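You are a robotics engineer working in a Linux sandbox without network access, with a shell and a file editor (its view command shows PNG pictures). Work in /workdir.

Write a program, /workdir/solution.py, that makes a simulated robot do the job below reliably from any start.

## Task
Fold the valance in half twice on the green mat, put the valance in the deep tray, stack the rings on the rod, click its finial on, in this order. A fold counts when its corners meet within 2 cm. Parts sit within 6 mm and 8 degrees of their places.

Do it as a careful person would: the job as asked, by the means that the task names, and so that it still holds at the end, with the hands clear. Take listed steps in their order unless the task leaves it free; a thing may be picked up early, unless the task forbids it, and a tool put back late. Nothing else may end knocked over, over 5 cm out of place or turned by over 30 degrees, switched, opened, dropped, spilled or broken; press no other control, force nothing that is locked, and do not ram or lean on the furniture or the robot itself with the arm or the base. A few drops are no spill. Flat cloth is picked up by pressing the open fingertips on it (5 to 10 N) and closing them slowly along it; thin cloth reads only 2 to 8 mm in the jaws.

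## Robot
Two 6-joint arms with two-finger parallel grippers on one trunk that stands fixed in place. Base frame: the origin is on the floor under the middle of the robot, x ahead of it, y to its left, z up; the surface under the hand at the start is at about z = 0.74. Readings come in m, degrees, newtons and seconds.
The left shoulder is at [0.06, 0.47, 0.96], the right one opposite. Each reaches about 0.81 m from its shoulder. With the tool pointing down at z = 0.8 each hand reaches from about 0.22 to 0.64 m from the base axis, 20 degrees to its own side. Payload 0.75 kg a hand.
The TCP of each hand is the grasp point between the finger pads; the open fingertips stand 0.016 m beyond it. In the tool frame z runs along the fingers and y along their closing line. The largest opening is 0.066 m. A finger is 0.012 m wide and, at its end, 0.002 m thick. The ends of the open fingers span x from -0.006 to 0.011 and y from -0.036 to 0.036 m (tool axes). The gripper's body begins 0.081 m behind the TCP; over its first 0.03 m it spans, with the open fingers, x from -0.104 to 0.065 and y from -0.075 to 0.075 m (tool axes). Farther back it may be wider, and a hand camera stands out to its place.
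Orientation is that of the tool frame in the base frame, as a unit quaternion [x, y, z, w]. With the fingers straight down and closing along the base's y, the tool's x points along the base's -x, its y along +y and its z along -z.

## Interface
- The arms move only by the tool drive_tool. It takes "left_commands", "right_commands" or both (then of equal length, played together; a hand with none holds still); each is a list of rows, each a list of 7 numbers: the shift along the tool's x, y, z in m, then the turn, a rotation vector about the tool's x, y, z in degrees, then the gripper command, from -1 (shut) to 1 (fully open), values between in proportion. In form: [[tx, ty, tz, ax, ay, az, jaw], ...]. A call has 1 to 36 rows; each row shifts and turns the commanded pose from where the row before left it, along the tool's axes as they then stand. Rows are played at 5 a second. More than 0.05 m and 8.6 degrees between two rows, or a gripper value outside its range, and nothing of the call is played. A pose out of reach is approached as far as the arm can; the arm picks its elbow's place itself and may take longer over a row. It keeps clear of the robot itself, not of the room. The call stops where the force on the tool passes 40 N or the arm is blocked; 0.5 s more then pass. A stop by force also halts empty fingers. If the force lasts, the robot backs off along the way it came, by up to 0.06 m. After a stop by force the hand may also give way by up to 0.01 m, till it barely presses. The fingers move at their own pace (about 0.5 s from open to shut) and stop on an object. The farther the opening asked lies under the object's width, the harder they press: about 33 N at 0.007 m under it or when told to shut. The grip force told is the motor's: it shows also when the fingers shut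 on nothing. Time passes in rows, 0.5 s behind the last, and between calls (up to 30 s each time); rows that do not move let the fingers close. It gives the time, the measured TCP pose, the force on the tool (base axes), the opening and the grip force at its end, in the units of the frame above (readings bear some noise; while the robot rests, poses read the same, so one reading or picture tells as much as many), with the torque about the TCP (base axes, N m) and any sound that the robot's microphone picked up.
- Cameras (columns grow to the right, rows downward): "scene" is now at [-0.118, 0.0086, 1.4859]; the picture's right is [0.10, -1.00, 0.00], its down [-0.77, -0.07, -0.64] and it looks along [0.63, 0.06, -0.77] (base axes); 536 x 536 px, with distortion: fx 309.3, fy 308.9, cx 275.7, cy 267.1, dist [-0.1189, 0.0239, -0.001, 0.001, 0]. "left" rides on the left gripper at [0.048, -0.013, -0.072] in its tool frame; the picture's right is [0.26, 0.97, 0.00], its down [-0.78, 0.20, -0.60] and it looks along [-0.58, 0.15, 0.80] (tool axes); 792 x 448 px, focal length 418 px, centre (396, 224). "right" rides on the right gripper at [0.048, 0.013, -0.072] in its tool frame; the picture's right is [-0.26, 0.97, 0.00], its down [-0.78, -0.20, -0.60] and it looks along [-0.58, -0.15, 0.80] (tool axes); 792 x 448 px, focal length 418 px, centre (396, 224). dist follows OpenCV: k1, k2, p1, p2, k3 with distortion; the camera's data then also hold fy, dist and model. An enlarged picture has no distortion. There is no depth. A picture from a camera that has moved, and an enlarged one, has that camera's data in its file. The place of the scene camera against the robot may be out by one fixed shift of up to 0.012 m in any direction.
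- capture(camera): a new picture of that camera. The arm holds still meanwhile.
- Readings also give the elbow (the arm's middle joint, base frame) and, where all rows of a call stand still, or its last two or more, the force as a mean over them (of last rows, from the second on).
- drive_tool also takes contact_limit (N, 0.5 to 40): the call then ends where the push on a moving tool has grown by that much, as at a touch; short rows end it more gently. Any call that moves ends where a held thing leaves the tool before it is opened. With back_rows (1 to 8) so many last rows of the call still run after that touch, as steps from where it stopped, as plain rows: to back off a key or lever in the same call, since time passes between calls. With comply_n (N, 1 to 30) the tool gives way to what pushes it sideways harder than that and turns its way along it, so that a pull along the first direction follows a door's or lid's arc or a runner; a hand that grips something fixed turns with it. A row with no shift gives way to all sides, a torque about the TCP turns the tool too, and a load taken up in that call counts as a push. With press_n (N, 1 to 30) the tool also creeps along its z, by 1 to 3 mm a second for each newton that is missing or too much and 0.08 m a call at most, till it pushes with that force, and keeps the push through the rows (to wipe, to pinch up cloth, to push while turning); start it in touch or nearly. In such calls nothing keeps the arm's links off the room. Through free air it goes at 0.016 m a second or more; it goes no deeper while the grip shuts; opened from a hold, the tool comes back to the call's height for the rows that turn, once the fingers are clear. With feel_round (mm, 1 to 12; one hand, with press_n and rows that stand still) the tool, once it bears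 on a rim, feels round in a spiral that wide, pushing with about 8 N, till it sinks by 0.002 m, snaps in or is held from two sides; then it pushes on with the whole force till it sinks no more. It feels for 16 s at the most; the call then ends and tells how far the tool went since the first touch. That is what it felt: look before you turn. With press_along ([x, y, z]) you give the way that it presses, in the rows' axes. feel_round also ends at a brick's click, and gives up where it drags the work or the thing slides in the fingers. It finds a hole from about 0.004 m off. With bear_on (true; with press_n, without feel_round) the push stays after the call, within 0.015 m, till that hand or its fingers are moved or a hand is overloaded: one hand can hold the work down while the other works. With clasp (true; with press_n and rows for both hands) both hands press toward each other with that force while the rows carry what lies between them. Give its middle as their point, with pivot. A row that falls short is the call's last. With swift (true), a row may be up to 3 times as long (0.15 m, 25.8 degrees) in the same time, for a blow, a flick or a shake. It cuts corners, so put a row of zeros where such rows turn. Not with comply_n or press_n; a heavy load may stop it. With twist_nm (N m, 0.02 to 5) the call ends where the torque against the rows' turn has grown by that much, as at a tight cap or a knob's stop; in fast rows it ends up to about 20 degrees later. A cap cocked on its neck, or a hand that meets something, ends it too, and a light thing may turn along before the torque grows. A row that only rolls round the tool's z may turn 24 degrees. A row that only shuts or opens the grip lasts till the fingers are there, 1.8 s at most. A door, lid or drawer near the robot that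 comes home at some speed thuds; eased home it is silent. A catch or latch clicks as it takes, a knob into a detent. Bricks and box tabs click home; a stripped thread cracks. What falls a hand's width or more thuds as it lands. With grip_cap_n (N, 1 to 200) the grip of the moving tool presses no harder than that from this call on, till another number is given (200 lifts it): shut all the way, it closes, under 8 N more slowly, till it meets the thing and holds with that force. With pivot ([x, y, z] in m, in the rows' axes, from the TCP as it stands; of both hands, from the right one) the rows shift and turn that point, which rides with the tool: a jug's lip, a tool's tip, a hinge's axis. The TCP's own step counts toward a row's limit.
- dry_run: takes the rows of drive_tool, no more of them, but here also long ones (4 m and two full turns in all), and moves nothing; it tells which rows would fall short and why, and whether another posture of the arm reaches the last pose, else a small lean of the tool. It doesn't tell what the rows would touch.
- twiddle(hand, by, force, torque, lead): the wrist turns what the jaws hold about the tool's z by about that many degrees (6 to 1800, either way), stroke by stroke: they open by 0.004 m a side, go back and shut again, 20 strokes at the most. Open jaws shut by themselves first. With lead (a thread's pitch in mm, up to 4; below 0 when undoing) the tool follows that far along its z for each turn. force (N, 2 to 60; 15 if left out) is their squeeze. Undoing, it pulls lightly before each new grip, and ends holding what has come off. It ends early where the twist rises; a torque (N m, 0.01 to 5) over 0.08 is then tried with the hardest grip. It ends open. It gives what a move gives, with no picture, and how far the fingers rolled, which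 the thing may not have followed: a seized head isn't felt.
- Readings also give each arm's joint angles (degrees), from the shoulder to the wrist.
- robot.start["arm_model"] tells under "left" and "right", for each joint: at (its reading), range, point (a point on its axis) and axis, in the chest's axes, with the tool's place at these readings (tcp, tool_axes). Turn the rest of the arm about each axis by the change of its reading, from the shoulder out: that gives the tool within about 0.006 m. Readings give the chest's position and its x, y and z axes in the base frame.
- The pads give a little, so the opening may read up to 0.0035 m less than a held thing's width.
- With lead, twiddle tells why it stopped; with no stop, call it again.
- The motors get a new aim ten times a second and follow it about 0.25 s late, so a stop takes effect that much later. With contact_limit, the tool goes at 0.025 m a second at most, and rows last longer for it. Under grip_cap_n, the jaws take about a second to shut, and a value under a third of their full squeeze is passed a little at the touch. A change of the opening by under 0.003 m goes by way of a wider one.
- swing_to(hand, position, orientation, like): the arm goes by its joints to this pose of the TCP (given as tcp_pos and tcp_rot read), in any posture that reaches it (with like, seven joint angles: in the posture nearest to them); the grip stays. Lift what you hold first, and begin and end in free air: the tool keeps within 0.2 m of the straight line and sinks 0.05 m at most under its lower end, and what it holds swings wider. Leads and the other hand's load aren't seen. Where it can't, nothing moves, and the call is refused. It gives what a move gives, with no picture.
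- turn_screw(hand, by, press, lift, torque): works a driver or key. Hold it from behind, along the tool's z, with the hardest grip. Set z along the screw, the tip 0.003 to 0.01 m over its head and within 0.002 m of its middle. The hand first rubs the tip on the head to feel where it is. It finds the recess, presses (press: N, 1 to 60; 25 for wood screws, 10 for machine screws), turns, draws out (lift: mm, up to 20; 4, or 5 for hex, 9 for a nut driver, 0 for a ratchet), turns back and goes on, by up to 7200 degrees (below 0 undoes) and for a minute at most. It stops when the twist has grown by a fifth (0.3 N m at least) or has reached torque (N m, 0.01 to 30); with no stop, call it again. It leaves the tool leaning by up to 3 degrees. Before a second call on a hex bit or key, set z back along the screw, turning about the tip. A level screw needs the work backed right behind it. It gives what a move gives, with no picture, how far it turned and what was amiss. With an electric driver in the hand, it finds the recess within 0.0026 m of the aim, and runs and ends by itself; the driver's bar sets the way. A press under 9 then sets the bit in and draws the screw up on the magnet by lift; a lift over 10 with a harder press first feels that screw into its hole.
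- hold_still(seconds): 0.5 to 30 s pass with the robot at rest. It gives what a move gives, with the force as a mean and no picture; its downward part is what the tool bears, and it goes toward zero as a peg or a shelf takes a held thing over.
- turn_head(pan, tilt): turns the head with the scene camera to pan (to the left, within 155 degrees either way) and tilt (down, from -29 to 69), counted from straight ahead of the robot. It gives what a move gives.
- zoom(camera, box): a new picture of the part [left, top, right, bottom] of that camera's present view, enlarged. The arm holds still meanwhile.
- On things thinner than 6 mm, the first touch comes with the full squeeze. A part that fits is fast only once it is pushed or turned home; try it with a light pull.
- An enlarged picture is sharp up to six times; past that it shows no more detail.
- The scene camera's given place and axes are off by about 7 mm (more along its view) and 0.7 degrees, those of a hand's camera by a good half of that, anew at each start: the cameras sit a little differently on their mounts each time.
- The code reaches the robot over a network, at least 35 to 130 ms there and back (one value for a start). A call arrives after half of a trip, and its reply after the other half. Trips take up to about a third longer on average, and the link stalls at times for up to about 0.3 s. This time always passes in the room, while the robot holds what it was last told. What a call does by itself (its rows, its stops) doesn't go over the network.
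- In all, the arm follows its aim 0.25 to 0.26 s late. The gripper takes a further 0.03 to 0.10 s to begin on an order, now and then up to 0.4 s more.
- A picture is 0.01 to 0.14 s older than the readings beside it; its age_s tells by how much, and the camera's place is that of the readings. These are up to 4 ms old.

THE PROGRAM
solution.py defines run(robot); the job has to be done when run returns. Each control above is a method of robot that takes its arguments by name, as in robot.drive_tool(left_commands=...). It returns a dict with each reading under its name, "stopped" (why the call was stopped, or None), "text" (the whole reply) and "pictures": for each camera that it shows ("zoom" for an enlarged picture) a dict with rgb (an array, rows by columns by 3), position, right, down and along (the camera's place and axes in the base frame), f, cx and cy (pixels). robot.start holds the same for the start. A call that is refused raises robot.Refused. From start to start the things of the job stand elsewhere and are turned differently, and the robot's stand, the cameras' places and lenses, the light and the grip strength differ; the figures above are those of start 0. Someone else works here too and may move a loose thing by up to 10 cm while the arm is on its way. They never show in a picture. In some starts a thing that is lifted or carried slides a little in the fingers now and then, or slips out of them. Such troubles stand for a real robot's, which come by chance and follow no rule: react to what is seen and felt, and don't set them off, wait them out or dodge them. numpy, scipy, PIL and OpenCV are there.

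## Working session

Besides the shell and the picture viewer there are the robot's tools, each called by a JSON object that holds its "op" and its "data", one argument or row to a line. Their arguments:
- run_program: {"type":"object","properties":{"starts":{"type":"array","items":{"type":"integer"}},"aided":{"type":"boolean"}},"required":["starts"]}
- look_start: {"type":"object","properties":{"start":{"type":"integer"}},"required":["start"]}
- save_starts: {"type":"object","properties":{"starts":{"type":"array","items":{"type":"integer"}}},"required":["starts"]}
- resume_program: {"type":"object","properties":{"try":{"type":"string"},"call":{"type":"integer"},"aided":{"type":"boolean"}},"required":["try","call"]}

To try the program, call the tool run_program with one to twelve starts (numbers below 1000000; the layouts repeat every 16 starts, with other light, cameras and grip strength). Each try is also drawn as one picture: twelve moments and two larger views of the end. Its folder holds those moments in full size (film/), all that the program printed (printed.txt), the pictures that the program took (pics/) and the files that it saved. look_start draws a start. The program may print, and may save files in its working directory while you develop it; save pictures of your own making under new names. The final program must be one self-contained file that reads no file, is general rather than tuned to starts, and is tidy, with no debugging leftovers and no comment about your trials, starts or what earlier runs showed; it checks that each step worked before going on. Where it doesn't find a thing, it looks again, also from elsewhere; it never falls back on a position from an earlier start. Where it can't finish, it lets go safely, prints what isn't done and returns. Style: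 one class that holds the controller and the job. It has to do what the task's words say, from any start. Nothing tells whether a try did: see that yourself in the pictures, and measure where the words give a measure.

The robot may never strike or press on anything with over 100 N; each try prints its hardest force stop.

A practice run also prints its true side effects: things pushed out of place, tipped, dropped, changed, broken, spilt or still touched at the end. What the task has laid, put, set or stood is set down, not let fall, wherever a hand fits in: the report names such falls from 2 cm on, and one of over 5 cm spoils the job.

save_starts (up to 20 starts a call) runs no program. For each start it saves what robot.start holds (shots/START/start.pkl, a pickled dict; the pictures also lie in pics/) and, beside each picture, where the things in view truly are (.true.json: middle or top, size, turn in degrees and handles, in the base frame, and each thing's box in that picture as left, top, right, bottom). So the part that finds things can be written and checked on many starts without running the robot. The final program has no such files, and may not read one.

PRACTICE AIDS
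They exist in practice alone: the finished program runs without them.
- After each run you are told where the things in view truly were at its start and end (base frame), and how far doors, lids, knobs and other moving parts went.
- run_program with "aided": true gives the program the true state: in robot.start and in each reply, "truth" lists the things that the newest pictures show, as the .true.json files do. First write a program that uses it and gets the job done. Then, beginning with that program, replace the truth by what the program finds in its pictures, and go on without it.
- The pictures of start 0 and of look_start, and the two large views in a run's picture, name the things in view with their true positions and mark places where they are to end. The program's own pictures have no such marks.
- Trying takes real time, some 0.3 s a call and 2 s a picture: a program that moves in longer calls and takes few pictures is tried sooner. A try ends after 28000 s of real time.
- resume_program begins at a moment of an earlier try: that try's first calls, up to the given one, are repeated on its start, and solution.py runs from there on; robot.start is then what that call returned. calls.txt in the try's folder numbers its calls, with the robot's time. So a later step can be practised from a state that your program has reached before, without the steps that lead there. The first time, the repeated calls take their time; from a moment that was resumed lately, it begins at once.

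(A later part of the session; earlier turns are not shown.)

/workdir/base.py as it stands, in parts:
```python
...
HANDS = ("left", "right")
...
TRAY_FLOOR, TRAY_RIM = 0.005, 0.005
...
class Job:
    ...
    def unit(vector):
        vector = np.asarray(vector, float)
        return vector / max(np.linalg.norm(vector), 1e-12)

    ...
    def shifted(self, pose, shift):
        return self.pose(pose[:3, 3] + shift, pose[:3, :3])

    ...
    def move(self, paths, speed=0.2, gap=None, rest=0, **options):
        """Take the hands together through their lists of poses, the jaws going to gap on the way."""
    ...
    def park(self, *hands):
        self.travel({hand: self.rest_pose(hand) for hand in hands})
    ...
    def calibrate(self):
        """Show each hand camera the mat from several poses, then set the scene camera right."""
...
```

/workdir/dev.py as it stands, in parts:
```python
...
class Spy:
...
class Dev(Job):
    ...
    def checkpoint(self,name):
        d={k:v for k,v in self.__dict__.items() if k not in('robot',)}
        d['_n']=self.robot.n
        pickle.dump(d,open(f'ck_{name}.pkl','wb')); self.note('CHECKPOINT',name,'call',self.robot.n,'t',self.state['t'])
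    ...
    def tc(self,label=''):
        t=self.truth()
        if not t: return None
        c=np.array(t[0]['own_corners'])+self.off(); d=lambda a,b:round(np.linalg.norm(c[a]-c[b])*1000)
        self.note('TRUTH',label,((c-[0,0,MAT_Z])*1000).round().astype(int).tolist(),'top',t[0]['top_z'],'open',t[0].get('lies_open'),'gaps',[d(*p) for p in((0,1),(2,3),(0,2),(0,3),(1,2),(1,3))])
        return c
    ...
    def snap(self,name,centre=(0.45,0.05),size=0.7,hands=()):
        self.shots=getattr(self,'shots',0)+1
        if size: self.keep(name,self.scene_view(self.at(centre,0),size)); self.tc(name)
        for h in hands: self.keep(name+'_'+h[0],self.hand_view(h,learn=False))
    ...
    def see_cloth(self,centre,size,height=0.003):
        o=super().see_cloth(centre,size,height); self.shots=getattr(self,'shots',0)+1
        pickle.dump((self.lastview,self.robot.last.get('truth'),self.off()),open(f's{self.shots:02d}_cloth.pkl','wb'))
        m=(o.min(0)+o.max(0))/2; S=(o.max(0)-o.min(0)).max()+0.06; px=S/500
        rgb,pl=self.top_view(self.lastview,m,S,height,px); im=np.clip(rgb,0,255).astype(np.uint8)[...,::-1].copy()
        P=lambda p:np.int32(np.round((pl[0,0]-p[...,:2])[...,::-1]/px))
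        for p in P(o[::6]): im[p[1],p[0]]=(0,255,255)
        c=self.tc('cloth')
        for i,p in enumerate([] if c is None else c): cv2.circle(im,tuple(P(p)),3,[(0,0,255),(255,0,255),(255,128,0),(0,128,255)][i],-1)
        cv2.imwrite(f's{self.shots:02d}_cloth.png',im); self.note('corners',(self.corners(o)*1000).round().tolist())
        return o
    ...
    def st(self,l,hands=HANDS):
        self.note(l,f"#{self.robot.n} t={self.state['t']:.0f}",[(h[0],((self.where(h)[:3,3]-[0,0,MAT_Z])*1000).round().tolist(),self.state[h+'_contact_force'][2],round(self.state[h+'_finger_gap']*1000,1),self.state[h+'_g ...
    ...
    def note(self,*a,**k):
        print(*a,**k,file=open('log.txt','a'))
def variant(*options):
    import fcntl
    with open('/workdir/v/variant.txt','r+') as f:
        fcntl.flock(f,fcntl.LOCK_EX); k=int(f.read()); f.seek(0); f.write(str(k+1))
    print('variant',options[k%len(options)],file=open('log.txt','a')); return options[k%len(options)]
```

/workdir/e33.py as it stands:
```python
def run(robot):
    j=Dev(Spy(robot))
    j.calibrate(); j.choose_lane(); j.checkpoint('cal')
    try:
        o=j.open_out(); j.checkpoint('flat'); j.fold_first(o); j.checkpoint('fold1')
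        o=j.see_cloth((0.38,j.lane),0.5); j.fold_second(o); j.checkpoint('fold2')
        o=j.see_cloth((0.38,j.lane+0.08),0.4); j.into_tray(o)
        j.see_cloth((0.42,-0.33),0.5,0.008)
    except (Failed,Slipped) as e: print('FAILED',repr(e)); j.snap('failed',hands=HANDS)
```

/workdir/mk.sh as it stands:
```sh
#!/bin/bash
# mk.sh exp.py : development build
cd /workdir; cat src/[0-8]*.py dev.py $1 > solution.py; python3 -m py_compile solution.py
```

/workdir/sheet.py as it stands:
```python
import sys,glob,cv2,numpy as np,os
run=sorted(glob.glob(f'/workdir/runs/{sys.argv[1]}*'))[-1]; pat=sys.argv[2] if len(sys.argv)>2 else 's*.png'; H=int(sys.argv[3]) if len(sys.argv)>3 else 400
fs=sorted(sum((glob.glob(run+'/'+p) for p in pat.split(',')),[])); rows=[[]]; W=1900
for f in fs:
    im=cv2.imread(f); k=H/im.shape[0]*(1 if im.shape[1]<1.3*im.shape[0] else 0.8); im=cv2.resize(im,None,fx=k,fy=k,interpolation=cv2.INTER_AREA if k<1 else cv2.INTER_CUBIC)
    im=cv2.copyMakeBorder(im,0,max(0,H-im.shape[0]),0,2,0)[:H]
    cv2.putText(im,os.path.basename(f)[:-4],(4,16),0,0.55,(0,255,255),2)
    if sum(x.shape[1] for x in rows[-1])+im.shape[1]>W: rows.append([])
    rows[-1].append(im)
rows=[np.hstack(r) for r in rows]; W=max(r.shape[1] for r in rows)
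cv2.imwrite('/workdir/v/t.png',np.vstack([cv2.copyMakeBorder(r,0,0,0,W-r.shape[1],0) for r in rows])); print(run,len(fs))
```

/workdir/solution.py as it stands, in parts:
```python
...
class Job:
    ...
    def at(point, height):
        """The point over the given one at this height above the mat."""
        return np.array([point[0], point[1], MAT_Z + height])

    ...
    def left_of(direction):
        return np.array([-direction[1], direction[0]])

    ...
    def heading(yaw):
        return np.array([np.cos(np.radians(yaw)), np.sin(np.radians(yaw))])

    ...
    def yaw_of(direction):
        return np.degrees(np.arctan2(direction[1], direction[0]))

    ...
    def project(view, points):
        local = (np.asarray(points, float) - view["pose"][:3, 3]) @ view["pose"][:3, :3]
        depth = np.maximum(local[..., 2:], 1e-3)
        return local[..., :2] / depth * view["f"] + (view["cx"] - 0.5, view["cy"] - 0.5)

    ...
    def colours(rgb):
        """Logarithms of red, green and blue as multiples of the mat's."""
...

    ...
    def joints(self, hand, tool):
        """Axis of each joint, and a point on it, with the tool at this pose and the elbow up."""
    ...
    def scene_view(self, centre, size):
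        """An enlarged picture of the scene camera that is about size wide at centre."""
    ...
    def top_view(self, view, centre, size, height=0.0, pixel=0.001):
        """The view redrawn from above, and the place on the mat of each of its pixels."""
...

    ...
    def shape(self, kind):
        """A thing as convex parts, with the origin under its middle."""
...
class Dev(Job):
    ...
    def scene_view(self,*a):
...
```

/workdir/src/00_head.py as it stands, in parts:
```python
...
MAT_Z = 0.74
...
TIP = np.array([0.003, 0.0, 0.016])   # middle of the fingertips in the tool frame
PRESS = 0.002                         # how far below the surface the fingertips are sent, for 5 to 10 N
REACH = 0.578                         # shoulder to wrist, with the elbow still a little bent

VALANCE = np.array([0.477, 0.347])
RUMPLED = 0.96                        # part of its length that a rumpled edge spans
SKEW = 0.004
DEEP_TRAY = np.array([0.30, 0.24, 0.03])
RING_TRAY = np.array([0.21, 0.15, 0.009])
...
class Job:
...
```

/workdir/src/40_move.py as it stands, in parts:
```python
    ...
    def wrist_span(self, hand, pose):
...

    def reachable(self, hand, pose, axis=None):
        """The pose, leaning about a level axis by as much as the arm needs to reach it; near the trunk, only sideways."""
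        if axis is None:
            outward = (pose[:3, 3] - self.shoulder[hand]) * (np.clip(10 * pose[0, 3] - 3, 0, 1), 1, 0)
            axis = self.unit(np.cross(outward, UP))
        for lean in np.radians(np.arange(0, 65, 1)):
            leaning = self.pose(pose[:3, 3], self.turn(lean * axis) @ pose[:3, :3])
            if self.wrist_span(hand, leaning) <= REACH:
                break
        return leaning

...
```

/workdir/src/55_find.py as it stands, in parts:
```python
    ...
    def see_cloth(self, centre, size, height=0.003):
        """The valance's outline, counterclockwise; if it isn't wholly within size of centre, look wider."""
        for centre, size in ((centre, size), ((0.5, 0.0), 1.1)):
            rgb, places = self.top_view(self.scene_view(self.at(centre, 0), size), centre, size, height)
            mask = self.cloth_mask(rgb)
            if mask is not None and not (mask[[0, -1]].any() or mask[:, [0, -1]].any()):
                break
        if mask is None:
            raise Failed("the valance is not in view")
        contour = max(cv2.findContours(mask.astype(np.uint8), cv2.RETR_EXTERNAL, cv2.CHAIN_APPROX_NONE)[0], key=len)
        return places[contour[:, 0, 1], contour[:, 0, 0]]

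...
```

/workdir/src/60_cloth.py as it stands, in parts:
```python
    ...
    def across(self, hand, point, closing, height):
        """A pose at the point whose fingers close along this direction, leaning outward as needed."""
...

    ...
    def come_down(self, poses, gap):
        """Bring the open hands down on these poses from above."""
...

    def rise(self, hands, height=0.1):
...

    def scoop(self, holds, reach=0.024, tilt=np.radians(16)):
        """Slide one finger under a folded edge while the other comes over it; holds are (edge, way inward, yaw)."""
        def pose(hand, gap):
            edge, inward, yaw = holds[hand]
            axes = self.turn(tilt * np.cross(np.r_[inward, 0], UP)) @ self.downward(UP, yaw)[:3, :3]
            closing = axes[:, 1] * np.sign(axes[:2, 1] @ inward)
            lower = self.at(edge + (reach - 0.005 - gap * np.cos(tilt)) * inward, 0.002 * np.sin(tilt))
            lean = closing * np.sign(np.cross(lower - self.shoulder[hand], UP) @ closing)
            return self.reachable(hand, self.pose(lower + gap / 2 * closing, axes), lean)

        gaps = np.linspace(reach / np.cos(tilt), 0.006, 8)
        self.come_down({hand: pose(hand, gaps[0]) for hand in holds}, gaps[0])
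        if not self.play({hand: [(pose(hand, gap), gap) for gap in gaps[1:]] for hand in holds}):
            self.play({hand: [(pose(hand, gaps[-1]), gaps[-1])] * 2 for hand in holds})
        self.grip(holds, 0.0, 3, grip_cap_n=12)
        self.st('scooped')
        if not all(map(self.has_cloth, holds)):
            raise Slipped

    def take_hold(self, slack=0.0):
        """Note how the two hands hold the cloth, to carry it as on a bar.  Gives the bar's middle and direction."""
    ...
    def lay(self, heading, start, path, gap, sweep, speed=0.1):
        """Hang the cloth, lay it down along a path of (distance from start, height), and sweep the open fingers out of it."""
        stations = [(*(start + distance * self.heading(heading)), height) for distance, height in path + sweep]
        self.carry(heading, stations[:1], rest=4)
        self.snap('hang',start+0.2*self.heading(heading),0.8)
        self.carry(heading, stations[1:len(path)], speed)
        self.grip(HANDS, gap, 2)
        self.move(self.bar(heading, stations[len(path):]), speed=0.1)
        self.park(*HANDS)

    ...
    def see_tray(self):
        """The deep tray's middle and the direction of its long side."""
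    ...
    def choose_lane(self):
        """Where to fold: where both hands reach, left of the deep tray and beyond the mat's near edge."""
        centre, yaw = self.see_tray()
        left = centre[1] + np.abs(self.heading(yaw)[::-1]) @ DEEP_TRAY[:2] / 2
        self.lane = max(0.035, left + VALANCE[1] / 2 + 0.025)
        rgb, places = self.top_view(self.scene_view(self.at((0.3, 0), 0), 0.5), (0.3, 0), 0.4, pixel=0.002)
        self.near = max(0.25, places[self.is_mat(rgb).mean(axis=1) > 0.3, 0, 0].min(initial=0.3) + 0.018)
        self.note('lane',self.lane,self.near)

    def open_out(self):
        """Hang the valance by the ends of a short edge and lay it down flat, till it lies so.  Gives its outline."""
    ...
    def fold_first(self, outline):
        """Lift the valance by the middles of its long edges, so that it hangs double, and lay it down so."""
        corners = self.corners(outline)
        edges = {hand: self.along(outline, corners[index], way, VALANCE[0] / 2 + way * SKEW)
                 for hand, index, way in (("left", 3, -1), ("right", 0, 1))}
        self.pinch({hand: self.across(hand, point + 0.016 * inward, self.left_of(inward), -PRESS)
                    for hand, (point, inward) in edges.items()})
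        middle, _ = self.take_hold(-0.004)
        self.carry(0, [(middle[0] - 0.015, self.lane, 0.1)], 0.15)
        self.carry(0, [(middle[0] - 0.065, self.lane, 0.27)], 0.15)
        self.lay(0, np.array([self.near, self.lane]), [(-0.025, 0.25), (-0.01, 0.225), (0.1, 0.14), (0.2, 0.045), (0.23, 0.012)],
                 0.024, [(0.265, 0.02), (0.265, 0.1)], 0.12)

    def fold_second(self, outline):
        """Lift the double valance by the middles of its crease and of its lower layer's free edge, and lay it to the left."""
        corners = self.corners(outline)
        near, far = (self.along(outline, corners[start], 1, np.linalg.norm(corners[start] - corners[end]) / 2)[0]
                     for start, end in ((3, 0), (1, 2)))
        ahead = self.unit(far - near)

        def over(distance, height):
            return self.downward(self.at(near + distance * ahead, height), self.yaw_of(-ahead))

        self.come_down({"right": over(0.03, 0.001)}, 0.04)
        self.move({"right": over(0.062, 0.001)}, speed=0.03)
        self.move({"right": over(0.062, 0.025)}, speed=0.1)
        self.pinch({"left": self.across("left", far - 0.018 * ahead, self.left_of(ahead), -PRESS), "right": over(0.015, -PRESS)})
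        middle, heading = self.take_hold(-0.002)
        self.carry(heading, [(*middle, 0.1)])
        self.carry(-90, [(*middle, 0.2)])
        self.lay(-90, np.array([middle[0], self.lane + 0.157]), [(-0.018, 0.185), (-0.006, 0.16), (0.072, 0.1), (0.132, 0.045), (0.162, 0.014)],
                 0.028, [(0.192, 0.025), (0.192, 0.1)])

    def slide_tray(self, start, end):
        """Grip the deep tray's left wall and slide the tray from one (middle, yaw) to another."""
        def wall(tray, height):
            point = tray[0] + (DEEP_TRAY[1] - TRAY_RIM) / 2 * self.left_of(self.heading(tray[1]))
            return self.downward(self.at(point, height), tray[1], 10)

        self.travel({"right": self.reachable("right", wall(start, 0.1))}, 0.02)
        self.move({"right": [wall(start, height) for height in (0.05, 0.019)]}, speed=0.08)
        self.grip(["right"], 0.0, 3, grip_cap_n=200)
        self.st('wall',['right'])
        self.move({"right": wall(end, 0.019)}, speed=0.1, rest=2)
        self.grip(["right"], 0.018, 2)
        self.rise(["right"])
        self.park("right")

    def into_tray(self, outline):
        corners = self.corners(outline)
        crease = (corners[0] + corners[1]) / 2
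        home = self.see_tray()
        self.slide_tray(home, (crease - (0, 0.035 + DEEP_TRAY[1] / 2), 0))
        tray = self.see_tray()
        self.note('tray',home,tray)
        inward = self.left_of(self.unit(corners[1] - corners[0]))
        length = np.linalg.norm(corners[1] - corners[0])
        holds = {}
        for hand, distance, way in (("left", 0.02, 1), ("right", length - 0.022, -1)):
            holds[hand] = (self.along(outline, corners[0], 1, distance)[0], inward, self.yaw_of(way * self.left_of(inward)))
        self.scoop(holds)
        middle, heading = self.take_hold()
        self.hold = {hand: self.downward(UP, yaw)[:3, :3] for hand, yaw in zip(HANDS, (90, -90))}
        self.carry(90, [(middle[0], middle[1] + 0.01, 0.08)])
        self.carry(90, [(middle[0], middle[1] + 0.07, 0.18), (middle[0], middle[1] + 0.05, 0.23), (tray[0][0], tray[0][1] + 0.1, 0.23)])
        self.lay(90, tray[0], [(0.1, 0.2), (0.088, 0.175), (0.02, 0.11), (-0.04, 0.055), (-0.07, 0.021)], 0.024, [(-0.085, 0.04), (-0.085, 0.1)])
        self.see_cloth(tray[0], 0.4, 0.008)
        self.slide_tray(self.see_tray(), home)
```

View /workdir/v/t.png

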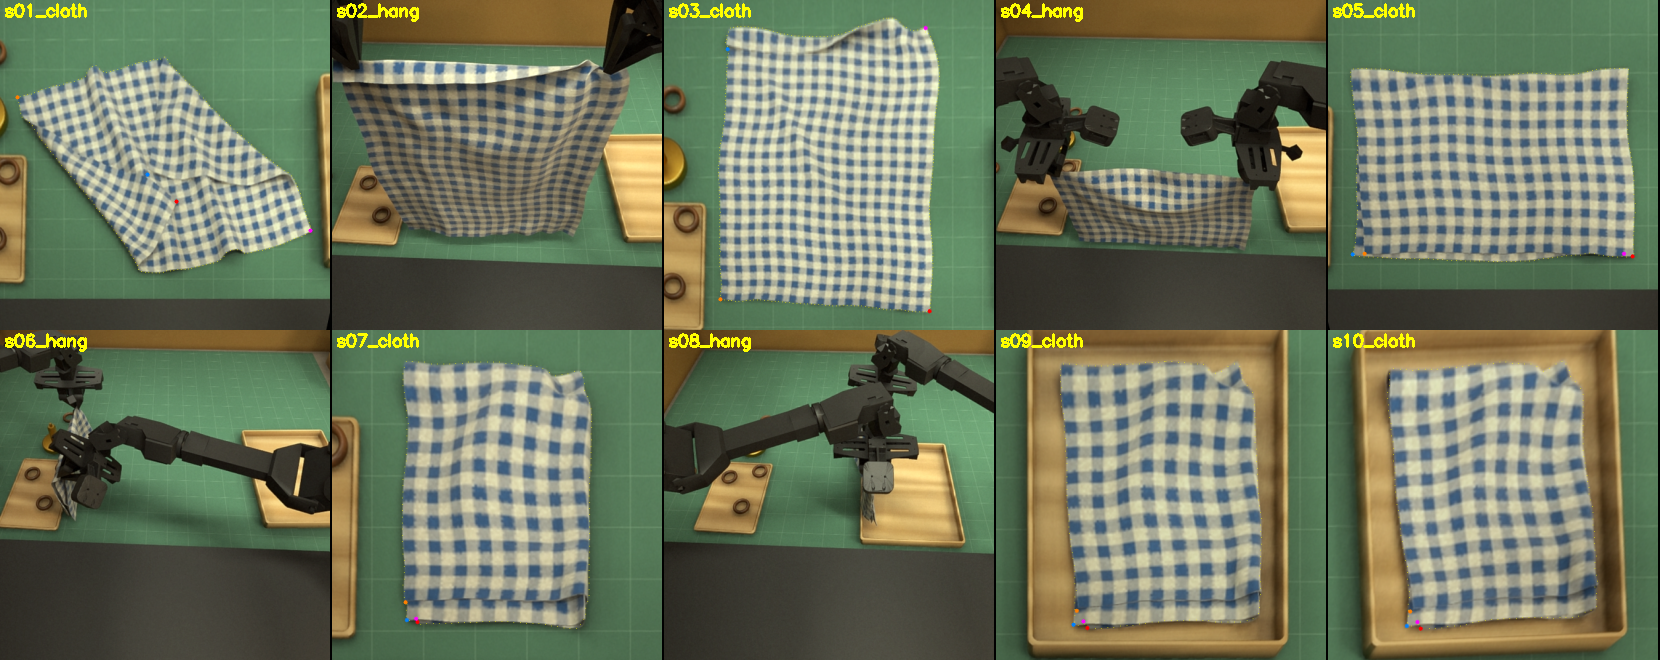

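```bash
cd /workdir; grep -v STOP runs/048_start0/log.txt; python3 sheet.py 048_start0 's*.png' 330
```

```text
lane 0.035 0.25
CHECKPOINT cal call 22 t 16.5
TRUTH cloth [[377, 35, 2], [329, -189, 5], [423, 83, 14], [551, 301, 2]] top 0.766 open 0.6 gaps [229, 253, 68, 318, 288, 538]
corners [[330.0, -190.0], [619.0, 55.0], [548.0, 300.0], [259.0, 85.0]]
flat? 0.11662080768664612 0.6092533169063064
[array([449. ,  52.4]), array([ 350.2, -156.7])]
pinched #28 t=28 [('l', [448.0, 55.0, 1.0], 3.4, 2.4, 7.8), ('r', [351.0, -154.0, 0.0], 13.3, 2.7, 8.2)]
TRUTH hang [[227, -135, 67], [230, -125, 481], [207, 201, 487], [250, 192, 67]] top 1.26 open 0.1 gaps [414, 422, 538, 328, 327, 522]
TRUTH cloth [[274, -140, 1], [744, -136, 4], [691, 199, 3], [291, 209, 2]] top 0.761 open 0.92 gaps [470, 400, 537, 349, 339, 569]
corners [[273.0, -140.0], [736.0, -141.0], [735.0, 199.0], [290.0, 208.0]]
flat? 0.031497927914284296 0.9609924006837929
CHECKPOINT flat call 38 t 49.2
pinched #43 t=59 [('l', [528.0, 195.0, 0.0], 8.1, 2.7, 9.3), ('r', [513.0, -123.0, 1.0], 5.4, 2.4, 8.6)]
TRUTH hang [[217, -149, 26], [235, -138, 28], [245, 212, 28], [219, 199, 28]] top 1.006 open 0.07 gaps [21, 29, 362, 348, 350, 337]
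CHECKPOINT fold1 call 51 t 75.3
TRUTH cloth [[267, -155, 1], [278, -145, 1], [285, 208, 1], [265, 194, 15]] top 0.76 open 0.5 gaps [15, 28, 363, 349, 353, 340]
corners [[266.0, -155.0], [509.0, -146.0], [503.0, 214.0], [280.0, 205.0]]
pinched #62 t=97 [('l', [483.0, 28.0, 2.0], 5.8, 2.4, 8.1), ('r', [275.0, 37.0, 1.0], 7.8, 2.7, 8.1)]
TRUTH hang [[265, 201, 14], [269, 213, 26], [268, 227, 27], [272, 242, 45]] top 0.939 open 0.1 gaps [17, 24, 29, 52, 14, 35]
CHECKPOINT fold2 call 70 t 114.9
TRUTH cloth [[264, 184, 1], [268, 187, 2], [265, 197, 1], [276, 186, 10]] top 0.77 open 0.25 gaps [5, 18, 13, 15, 10, 11]
corners [[259.0, 23.0], [504.0, 26.0], [510.0, 196.0], [264.0, 196.0]]
wall #75 t=123 [('r', [447.0, -231.0, 15.0], 4.1, 4.6, 32.9)]
tray (array([ 0.4, -0.3]), np.float64(-12.0)) (array([ 0.4, -0.1]), np.float64(-0.5))
scooped #85 t=146 [('l', [278.0, 36.0, 2.0], 0.7, 2.4, 13.7), ('r', [482.0, 37.0, 6.0], 2.2, 1.9, 13.7)]
TRUTH hang [[272, -38, 23], [269, -30, 41], [274, -28, 37], [276, -12, 58]] top 0.955 open 0.09 gaps [20, 26, 17, 44, 7, 26]
TRUTH cloth [[272, -55, 6], [264, -67, 8], [263, -43, 6], [275, -55, 14]] top 0.776 open 0.26 gaps [15, 19, 15, 9, 24, 17]
corners [[274.0, -226.0], [497.0, -213.0], [509.0, -34.0], [263.0, -44.0]]
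wall #98 t=177 [('r', [385.0, -15.0, 16.0], 2.9, 4.6, 32.8)]
TRUTH cloth [[327, -247, 6], [317, -257, 8], [320, -233, 6], [330, -247, 14]] top 0.776 open 0.26 gaps [14, 19, 16, 9, 24, 17]
corners [[295.0, -418.0], [518.0, -453.0], [565.0, -278.0], [320.0, -234.0]]
/workdir/runs/048_start0 10
```

View /workdir/v/t.png

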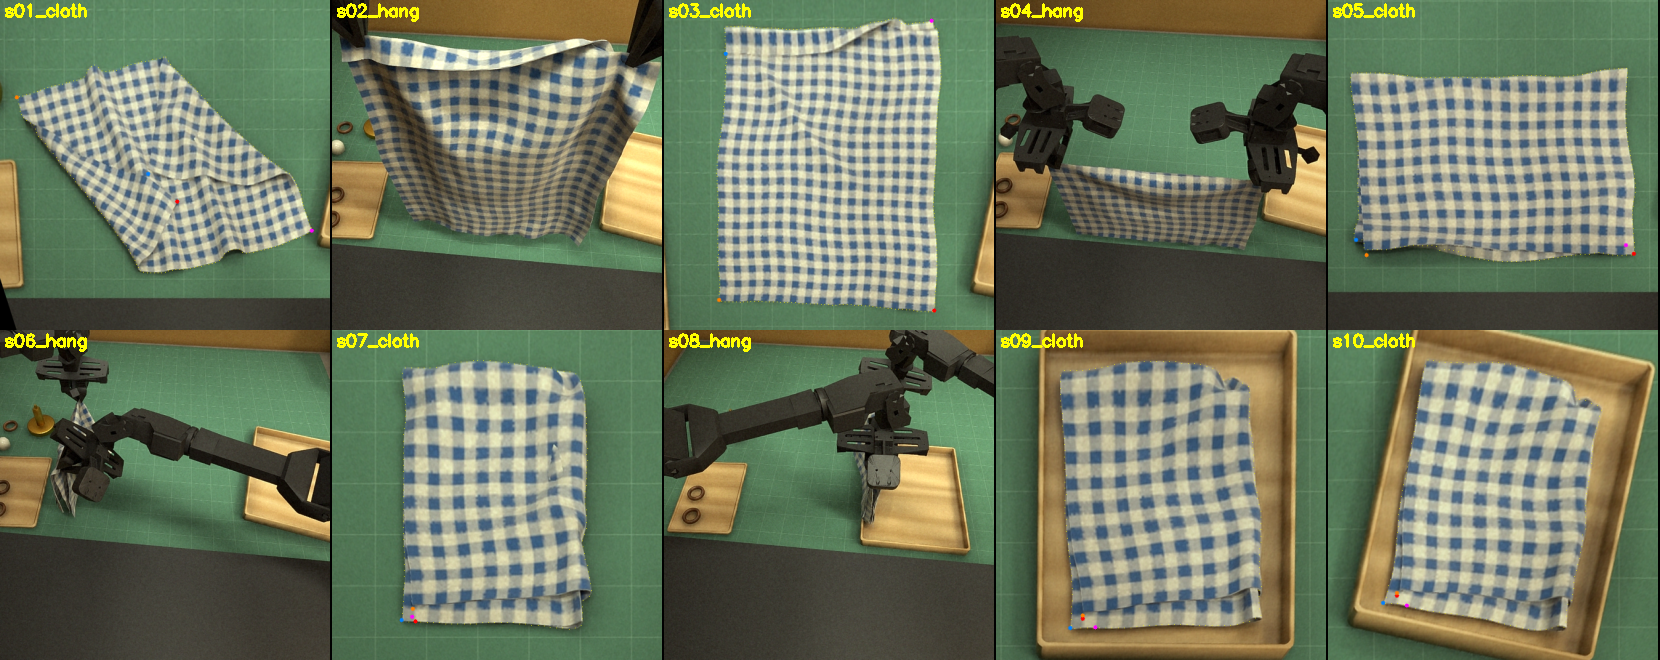

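```bash
cd /workdir; python3 - <<'E'
import re
def sub(f,a,b):
    s=open(f).read(); assert a in s,(f,a); open(f,'w').write(s.replace(a,b))
sub('src/00_head.py','SKEW = 0.004\n','')
sub('src/00_head.py','REACH = 0.578                         # shoulder to wrist, with the elbow still a little bent\n','REACH = 0.578                         # shoulder to wrist, with the elbow still a little bent\nWRIST_BEND = np.radians(119)\n')
sub('src/60_cloth.py','VALANCE[0] / 2 + way * SKEW','VALANCE[0] / 2')
sub('src/40_move.py','''            if self.wrist_span(hand, leaning) <= REACH:
                break
        return leaning''','''            forearm = self.joints(hand, leaning @ self.pose(-TIP))[3][0]
            if self.wrist_span(hand, leaning) <= REACH and forearm @ leaning[:3, 2] > np.cos(WRIST_BEND):
                break
        return leaning''')
sub('src/60_cloth.py','VALANCE[1] / 2 + 0.025','VALANCE[1] / 2 + 0.015')
sub('src/55_find.py','''        contour = max(''','''        self.cloth_view = view
        contour = max(''')
sub('src/55_find.py','''            rgb, places = self.top_view(self.scene_view(self.at(centre, 0), size), centre, size, height)
''','''            view = self.scene_view(self.at(centre, 0), size)
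            rgb, places = self.top_view(view, centre, size, height)
''')
open('src/55_find.py','a').write('''
    def checks(self, corner, yaw, low, high, height):
        """The cloth's checks as last seen, from low to high millimetres inside the near left corner."""
        ahead, steps = self.heading(yaw), np.arange(low, high) / 1000
        places = corner + steps[:, None, None] * ahead - steps[:, None] * self.left_of(ahead)
        pixels = np.float32(self.project(self.cloth_view, np.dstack([places, np.full(places.shape[:2], MAT_Z + height)])))
        red, _, blue = self.colours(cv2.remap(self.cloth_view["rgb"], pixels[..., 0], pixels[..., 1], cv2.INTER_LINEAR))
        return blue - red

    def learn_corner(self, outline):
        """Note how the checks lie at the flat valance's near left corner, which stays on top in both folds."""
        corners = self.corners(outline)
        self.corner_checks = self.checks(corners[3], self.yaw_of(corners[2] - corners[3]), 3, 45, 0.002)

    def top_corner(self, outline, height):
        """Where the top layer's corner lies, by its checks; it may lie inside the outline by nearly one repeat of them."""
        corners, matches = self.corners(outline), []
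        for yaw in self.yaw_of(corners[2] - corners[3]) + np.arange(-12, 13, 3):
            scores = cv2.matchTemplate(self.checks(corners[3], yaw, -4, 72, height), self.corner_checks, cv2.TM_CCOEFF_NORMED)
            _, score, _, (right, ahead) = cv2.minMaxLoc(scores)
            inside = (ahead - 7) * self.heading(yaw) - (right - 7) * self.left_of(self.heading(yaw))
            matches.append((score, corners[3] + inside / 1000))
        return max(matches, key=lambda match: match[0])
''')
E
cat > t_top.py <<'E'
import glob,pickle,sys,numpy as np,cv2
exec(open('solution.py').read())
for run in sorted(sum((glob.glob(f'runs/{a}*') for a in sys.argv[1:]),[])):
    j=Job.__new__(Job); first=True
    for f in sorted(glob.glob(run+'/s*_cloth.pkl')):
        v,tr,off=pickle.load(open(f,'rb')); t=[x for x in tr if x['name']=='valance'][0]; c=np.array(t['own_corners'])+off
        j.scene_view=lambda *a:v
        h=0.003 if c[:,2].min()<MAT_Z+0.004 else 0.008
        o=j.see_cloth(np.array(t['centre'][:2]),0.7,h); cs=j.corners(o)
        if t['lies_open']>0.85: j.learn_corner(o); first=False; print(run,'flat corner err',(cs[3]-c[3,:2])*1000); continue
        if first: continue
        s,p=j.top_corner(o,h+(0.005 if t['lies_open']<0.35 else 0.001))
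        print(f[-13:],round(s,2),'err',(p-c[3,:2])*1000,'z',round((c[3,2]-MAT_Z)*1000),'inside',(p-cs[3])*1000)
E
./mk.sh e33.py; python3 t_top.py 048_start0 048_start1
```

```text
runs/048_start0 flat corner err [-1.5 -0.8]
s05_cloth.pkl 0.91 err [41.4  2.3] z 15 inside [26.9 -8.6]
s07_cloth.pkl 0.98 err [ 0.5 -0.6] z 10 inside [ 12.6 -10.4]
s09_cloth.pkl 0.99 err [-1.  -1.5] z 14 inside [ 11.9 -12.4]
s10_cloth.pkl 0.98 err [-0.2 -2.1] z 14 inside [ 10.  -14.7]
runs/048_start1 flat corner err [-0.  -1.1]
s05_cloth.pkl 0.99 err [ 0.6 -0.1] z 3 inside [  3.2 -14. ]
s07_cloth.pkl 0.98 err [-0.2 -0.6] z 7 inside [17.   0.1]
s09_cloth.pkl 0.98 err [ 0.8 -1.4] z 13 inside [14.4 -3.5]
s10_cloth.pkl 0.98 err [ 0.9 -1.2] z 13 inside [14.5 -3.3]
```

```bash
cd /workdir; python3 - <<'E'
def sub(f,a,b):
    s=open(f).read(); assert a in s,(f,a); open(f,'w').write(s.replace(a,b))
sub('src/55_find.py','yaw, -4, 72, height','yaw, -2, 70, height')
sub('src/55_find.py','(ahead - 7) * self.heading(yaw) - (right - 7)','(ahead - 5) * self.heading(yaw) - (right - 5)')
f='src/60_cloth.py'
sub(f,'''    def scoop(self, holds, reach=0.024,''','''    def scoop(self, holds, reach=0.032,''')
sub(f,'''        middle, _ = self.take_hold(-0.004)''','''        middle, _ = self.take_hold(-P['t1'])''')
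sub(f,'''(0.1, 0.14), (0.2, 0.045), (0.23, 0.012)],
                 0.024, [(0.265, 0.02), (0.265, 0.1)], 0.12)''','''(0.1, 0.14), (0.2, 0.045), (0.23, 0.012), (0.23+P['d1'], 0.008)],
                 0.024, [(0.265+P['d1'], 0.02), (0.265+P['d1'], 0.1)], 0.12)''')
sub(f,'''(0.132, 0.045), (0.162, 0.014)],
                 0.028, [(0.192, 0.025), (0.192, 0.1)])''','''(0.132, 0.045), (0.162, 0.014), (0.162+P['d2'], 0.01)],
                 0.028, [(0.192+P['d2'], 0.025), (0.192+P['d2'], 0.1)])''')
sub(f,'self.lane + 0.157]','self.lane + 0.157+P["d2"]]')
sub(f,'''        ahead = self.unit(far - near)

''','''        ahead = self.unit(far - near)
        near = near + P['left'] * self.left_of(ahead)

''')
sub(f,'''    def slide_tray(''','''    def even_up(self, hand, centre, floor):
        """Slide the top layer of the folded valance till its corner lies over the others.  Gives the outline."""
        for tries_left in (2, 1, 0):
            outline = self.see_cloth(centre, 0.4, floor + 0.003)
            corners = self.corners(outline)
            ahead = self.unit(corners[2] - corners[3])
            right = -self.left_of(ahead)
            score, top = self.top_corner(outline, floor + 0.008)
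            inside = np.array([ahead, right]) @ (top - corners[3])
            self.note('top', round(score, 2), inside * 1000)
            shift = (np.clip(inside, (-1, -1), (0.004, 0.008)) - inside) @ np.array([ahead, right])
            if score < 0.8 or np.linalg.norm(shift) < 0.003 or not tries_left:
                return outline
            point = top + 0.018 * ahead + 0.035 * right
            pose = self.across(hand, point, right, floor + P['h'])
            self.come_down({hand: pose}, 0.03)
            self.st('press', [hand])
            self.move({hand: self.shifted(pose, np.r_[shift + 0.003 * self.unit(shift), 0])}, speed=0.02, rest=1)
            self.rise([hand])
            self.park(hand)

    def slide_tray(''')
sub(f,'''        self.see_cloth(tray[0], 0.4, 0.008)
        self.slide_tray(self.see_tray(), home)''','''        self.see_cloth(tray[0], 0.4, 0.008)
        self.slide_tray(self.see_tray(), home)
        return home''')
sub(f,'''(0.1, 0.2), (0.088, 0.175), (0.02, 0.11), (-0.04, 0.055), (-0.07, 0.021)], 0.024, [(-0.085, 0.04), (-0.085, 0.1)])''','''(0.09, 0.2), (0.08, 0.172), (0.015, 0.11), (-0.04, 0.055), (-0.065, 0.021), (-0.075, 0.017)], 0.024, [(-0.088, 0.04), (-0.088, 0.1)])''')
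sub(f,'''tray[0][1] + 0.1, 0.23)''','''tray[0][1] + 0.09, 0.23)''')
sub(f,'''        self.snap('hang',start+0.2*self.heading(heading),0.8)
''','''        self.snap('hang',start+0.2*self.heading(heading),0.8*P['snap'])
''')
sub('dev.py','''def variant(''','''P=dict(t1=0.004,d1=0.001,d2=0.001,left=0.0,h=0.002,snap=0)
def variant(''')
sub('dev.py',"self.tc('cloth')","self.tc(getattr(self,'stage','cloth'))")
E
cat > e37.py <<'E'
def run(robot):
    P.update(variant({},dict(t1=0.009,d1=0.015,d2=0.015,left=0.005),dict(d1=0.015,d2=0.015,h=0.0),dict(t1=0.009,left=0.005,h=0.0)))
    j=Dev(Spy(robot))
    try:
        j.calibrate(); j.choose_lane(); j.checkpoint('cal')
        j.stage='open'; o=j.open_out(); j.learn_corner(o); j.checkpoint('flat'); j.fold_first(o); j.checkpoint('fold1')
        j.stage='f1'; o=j.see_cloth((0.38,j.lane),0.5); j.fold_second(o); j.checkpoint('fold2')
        j.stage='f2'; o=j.even_up('left',(0.38,j.lane+0.08),0.0); j.checkpoint('even')
        j.stage='in'; home=j.into_tray(o); j.checkpoint('tray')
        j.stage='home'; j.even_up('right',home[0],TRAY_FLOOR)
    except (Failed,Slipped) as e: j.note('FAILED',repr(e)); j.snap('failed',hands=HANDS)
E
cat > tab.py <<'E'
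import glob,sys,re,ast,numpy as np
for run in sorted(glob.glob(f'/workdir/runs/{sys.argv[1]}*'),key=lambda r:int(r.split('start')[-1])):
    try: L=open(run+'/log.txt').read().split('\n')
    except: print(run,'no log'); continue
    out=[run.split('start')[-1].rjust(4)]; last=None
    for l in L:
        if l.startswith('variant'): out.append(re.sub(r"[{}' ]|0\.0+(?=[1-9])",'',l[8:]))
        m=re.match(r'TRUTH (\w+) (\[\[.*\]\]) top \S+ open (\S+) gaps (.*)',l)
        if m and m[1] not in('hang','failed'):
            g=ast.literal_eval(m[4]); c=np.array(ast.literal_eval(m[2]))
            if m[1]!=last: out.append('| '+m[1]); last=m[1]
            if m[1]=='open': out.append(m[3])
            elif m[1]=='f1': out.append(f'{g[0]}/{g[1]}')
            else: out.append(f'{max(g)}({max(g[0],g[2],g[4])})')
        if l.startswith('scooped'): out.append('sc'+'/'.join(re.findall(r'\], \S+, (\S+),',l)))
        if l.startswith('FAILED'): out.append(l)
    p=open(run+'/printed.txt').read()
    if 'Traceback' in p: out.append(p.strip().split('\n')[-1])
    if 'OUT OF REACH' in p: out.append('OOR')
    print(*out)
E
echo -n 0 > v/variant.txt; ./mk.sh e37.py; nproc; uptime
```

```text
2
 22:19:39 up  4:25,  0 users,  load average: 0.00, 0.00, 0.00
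```

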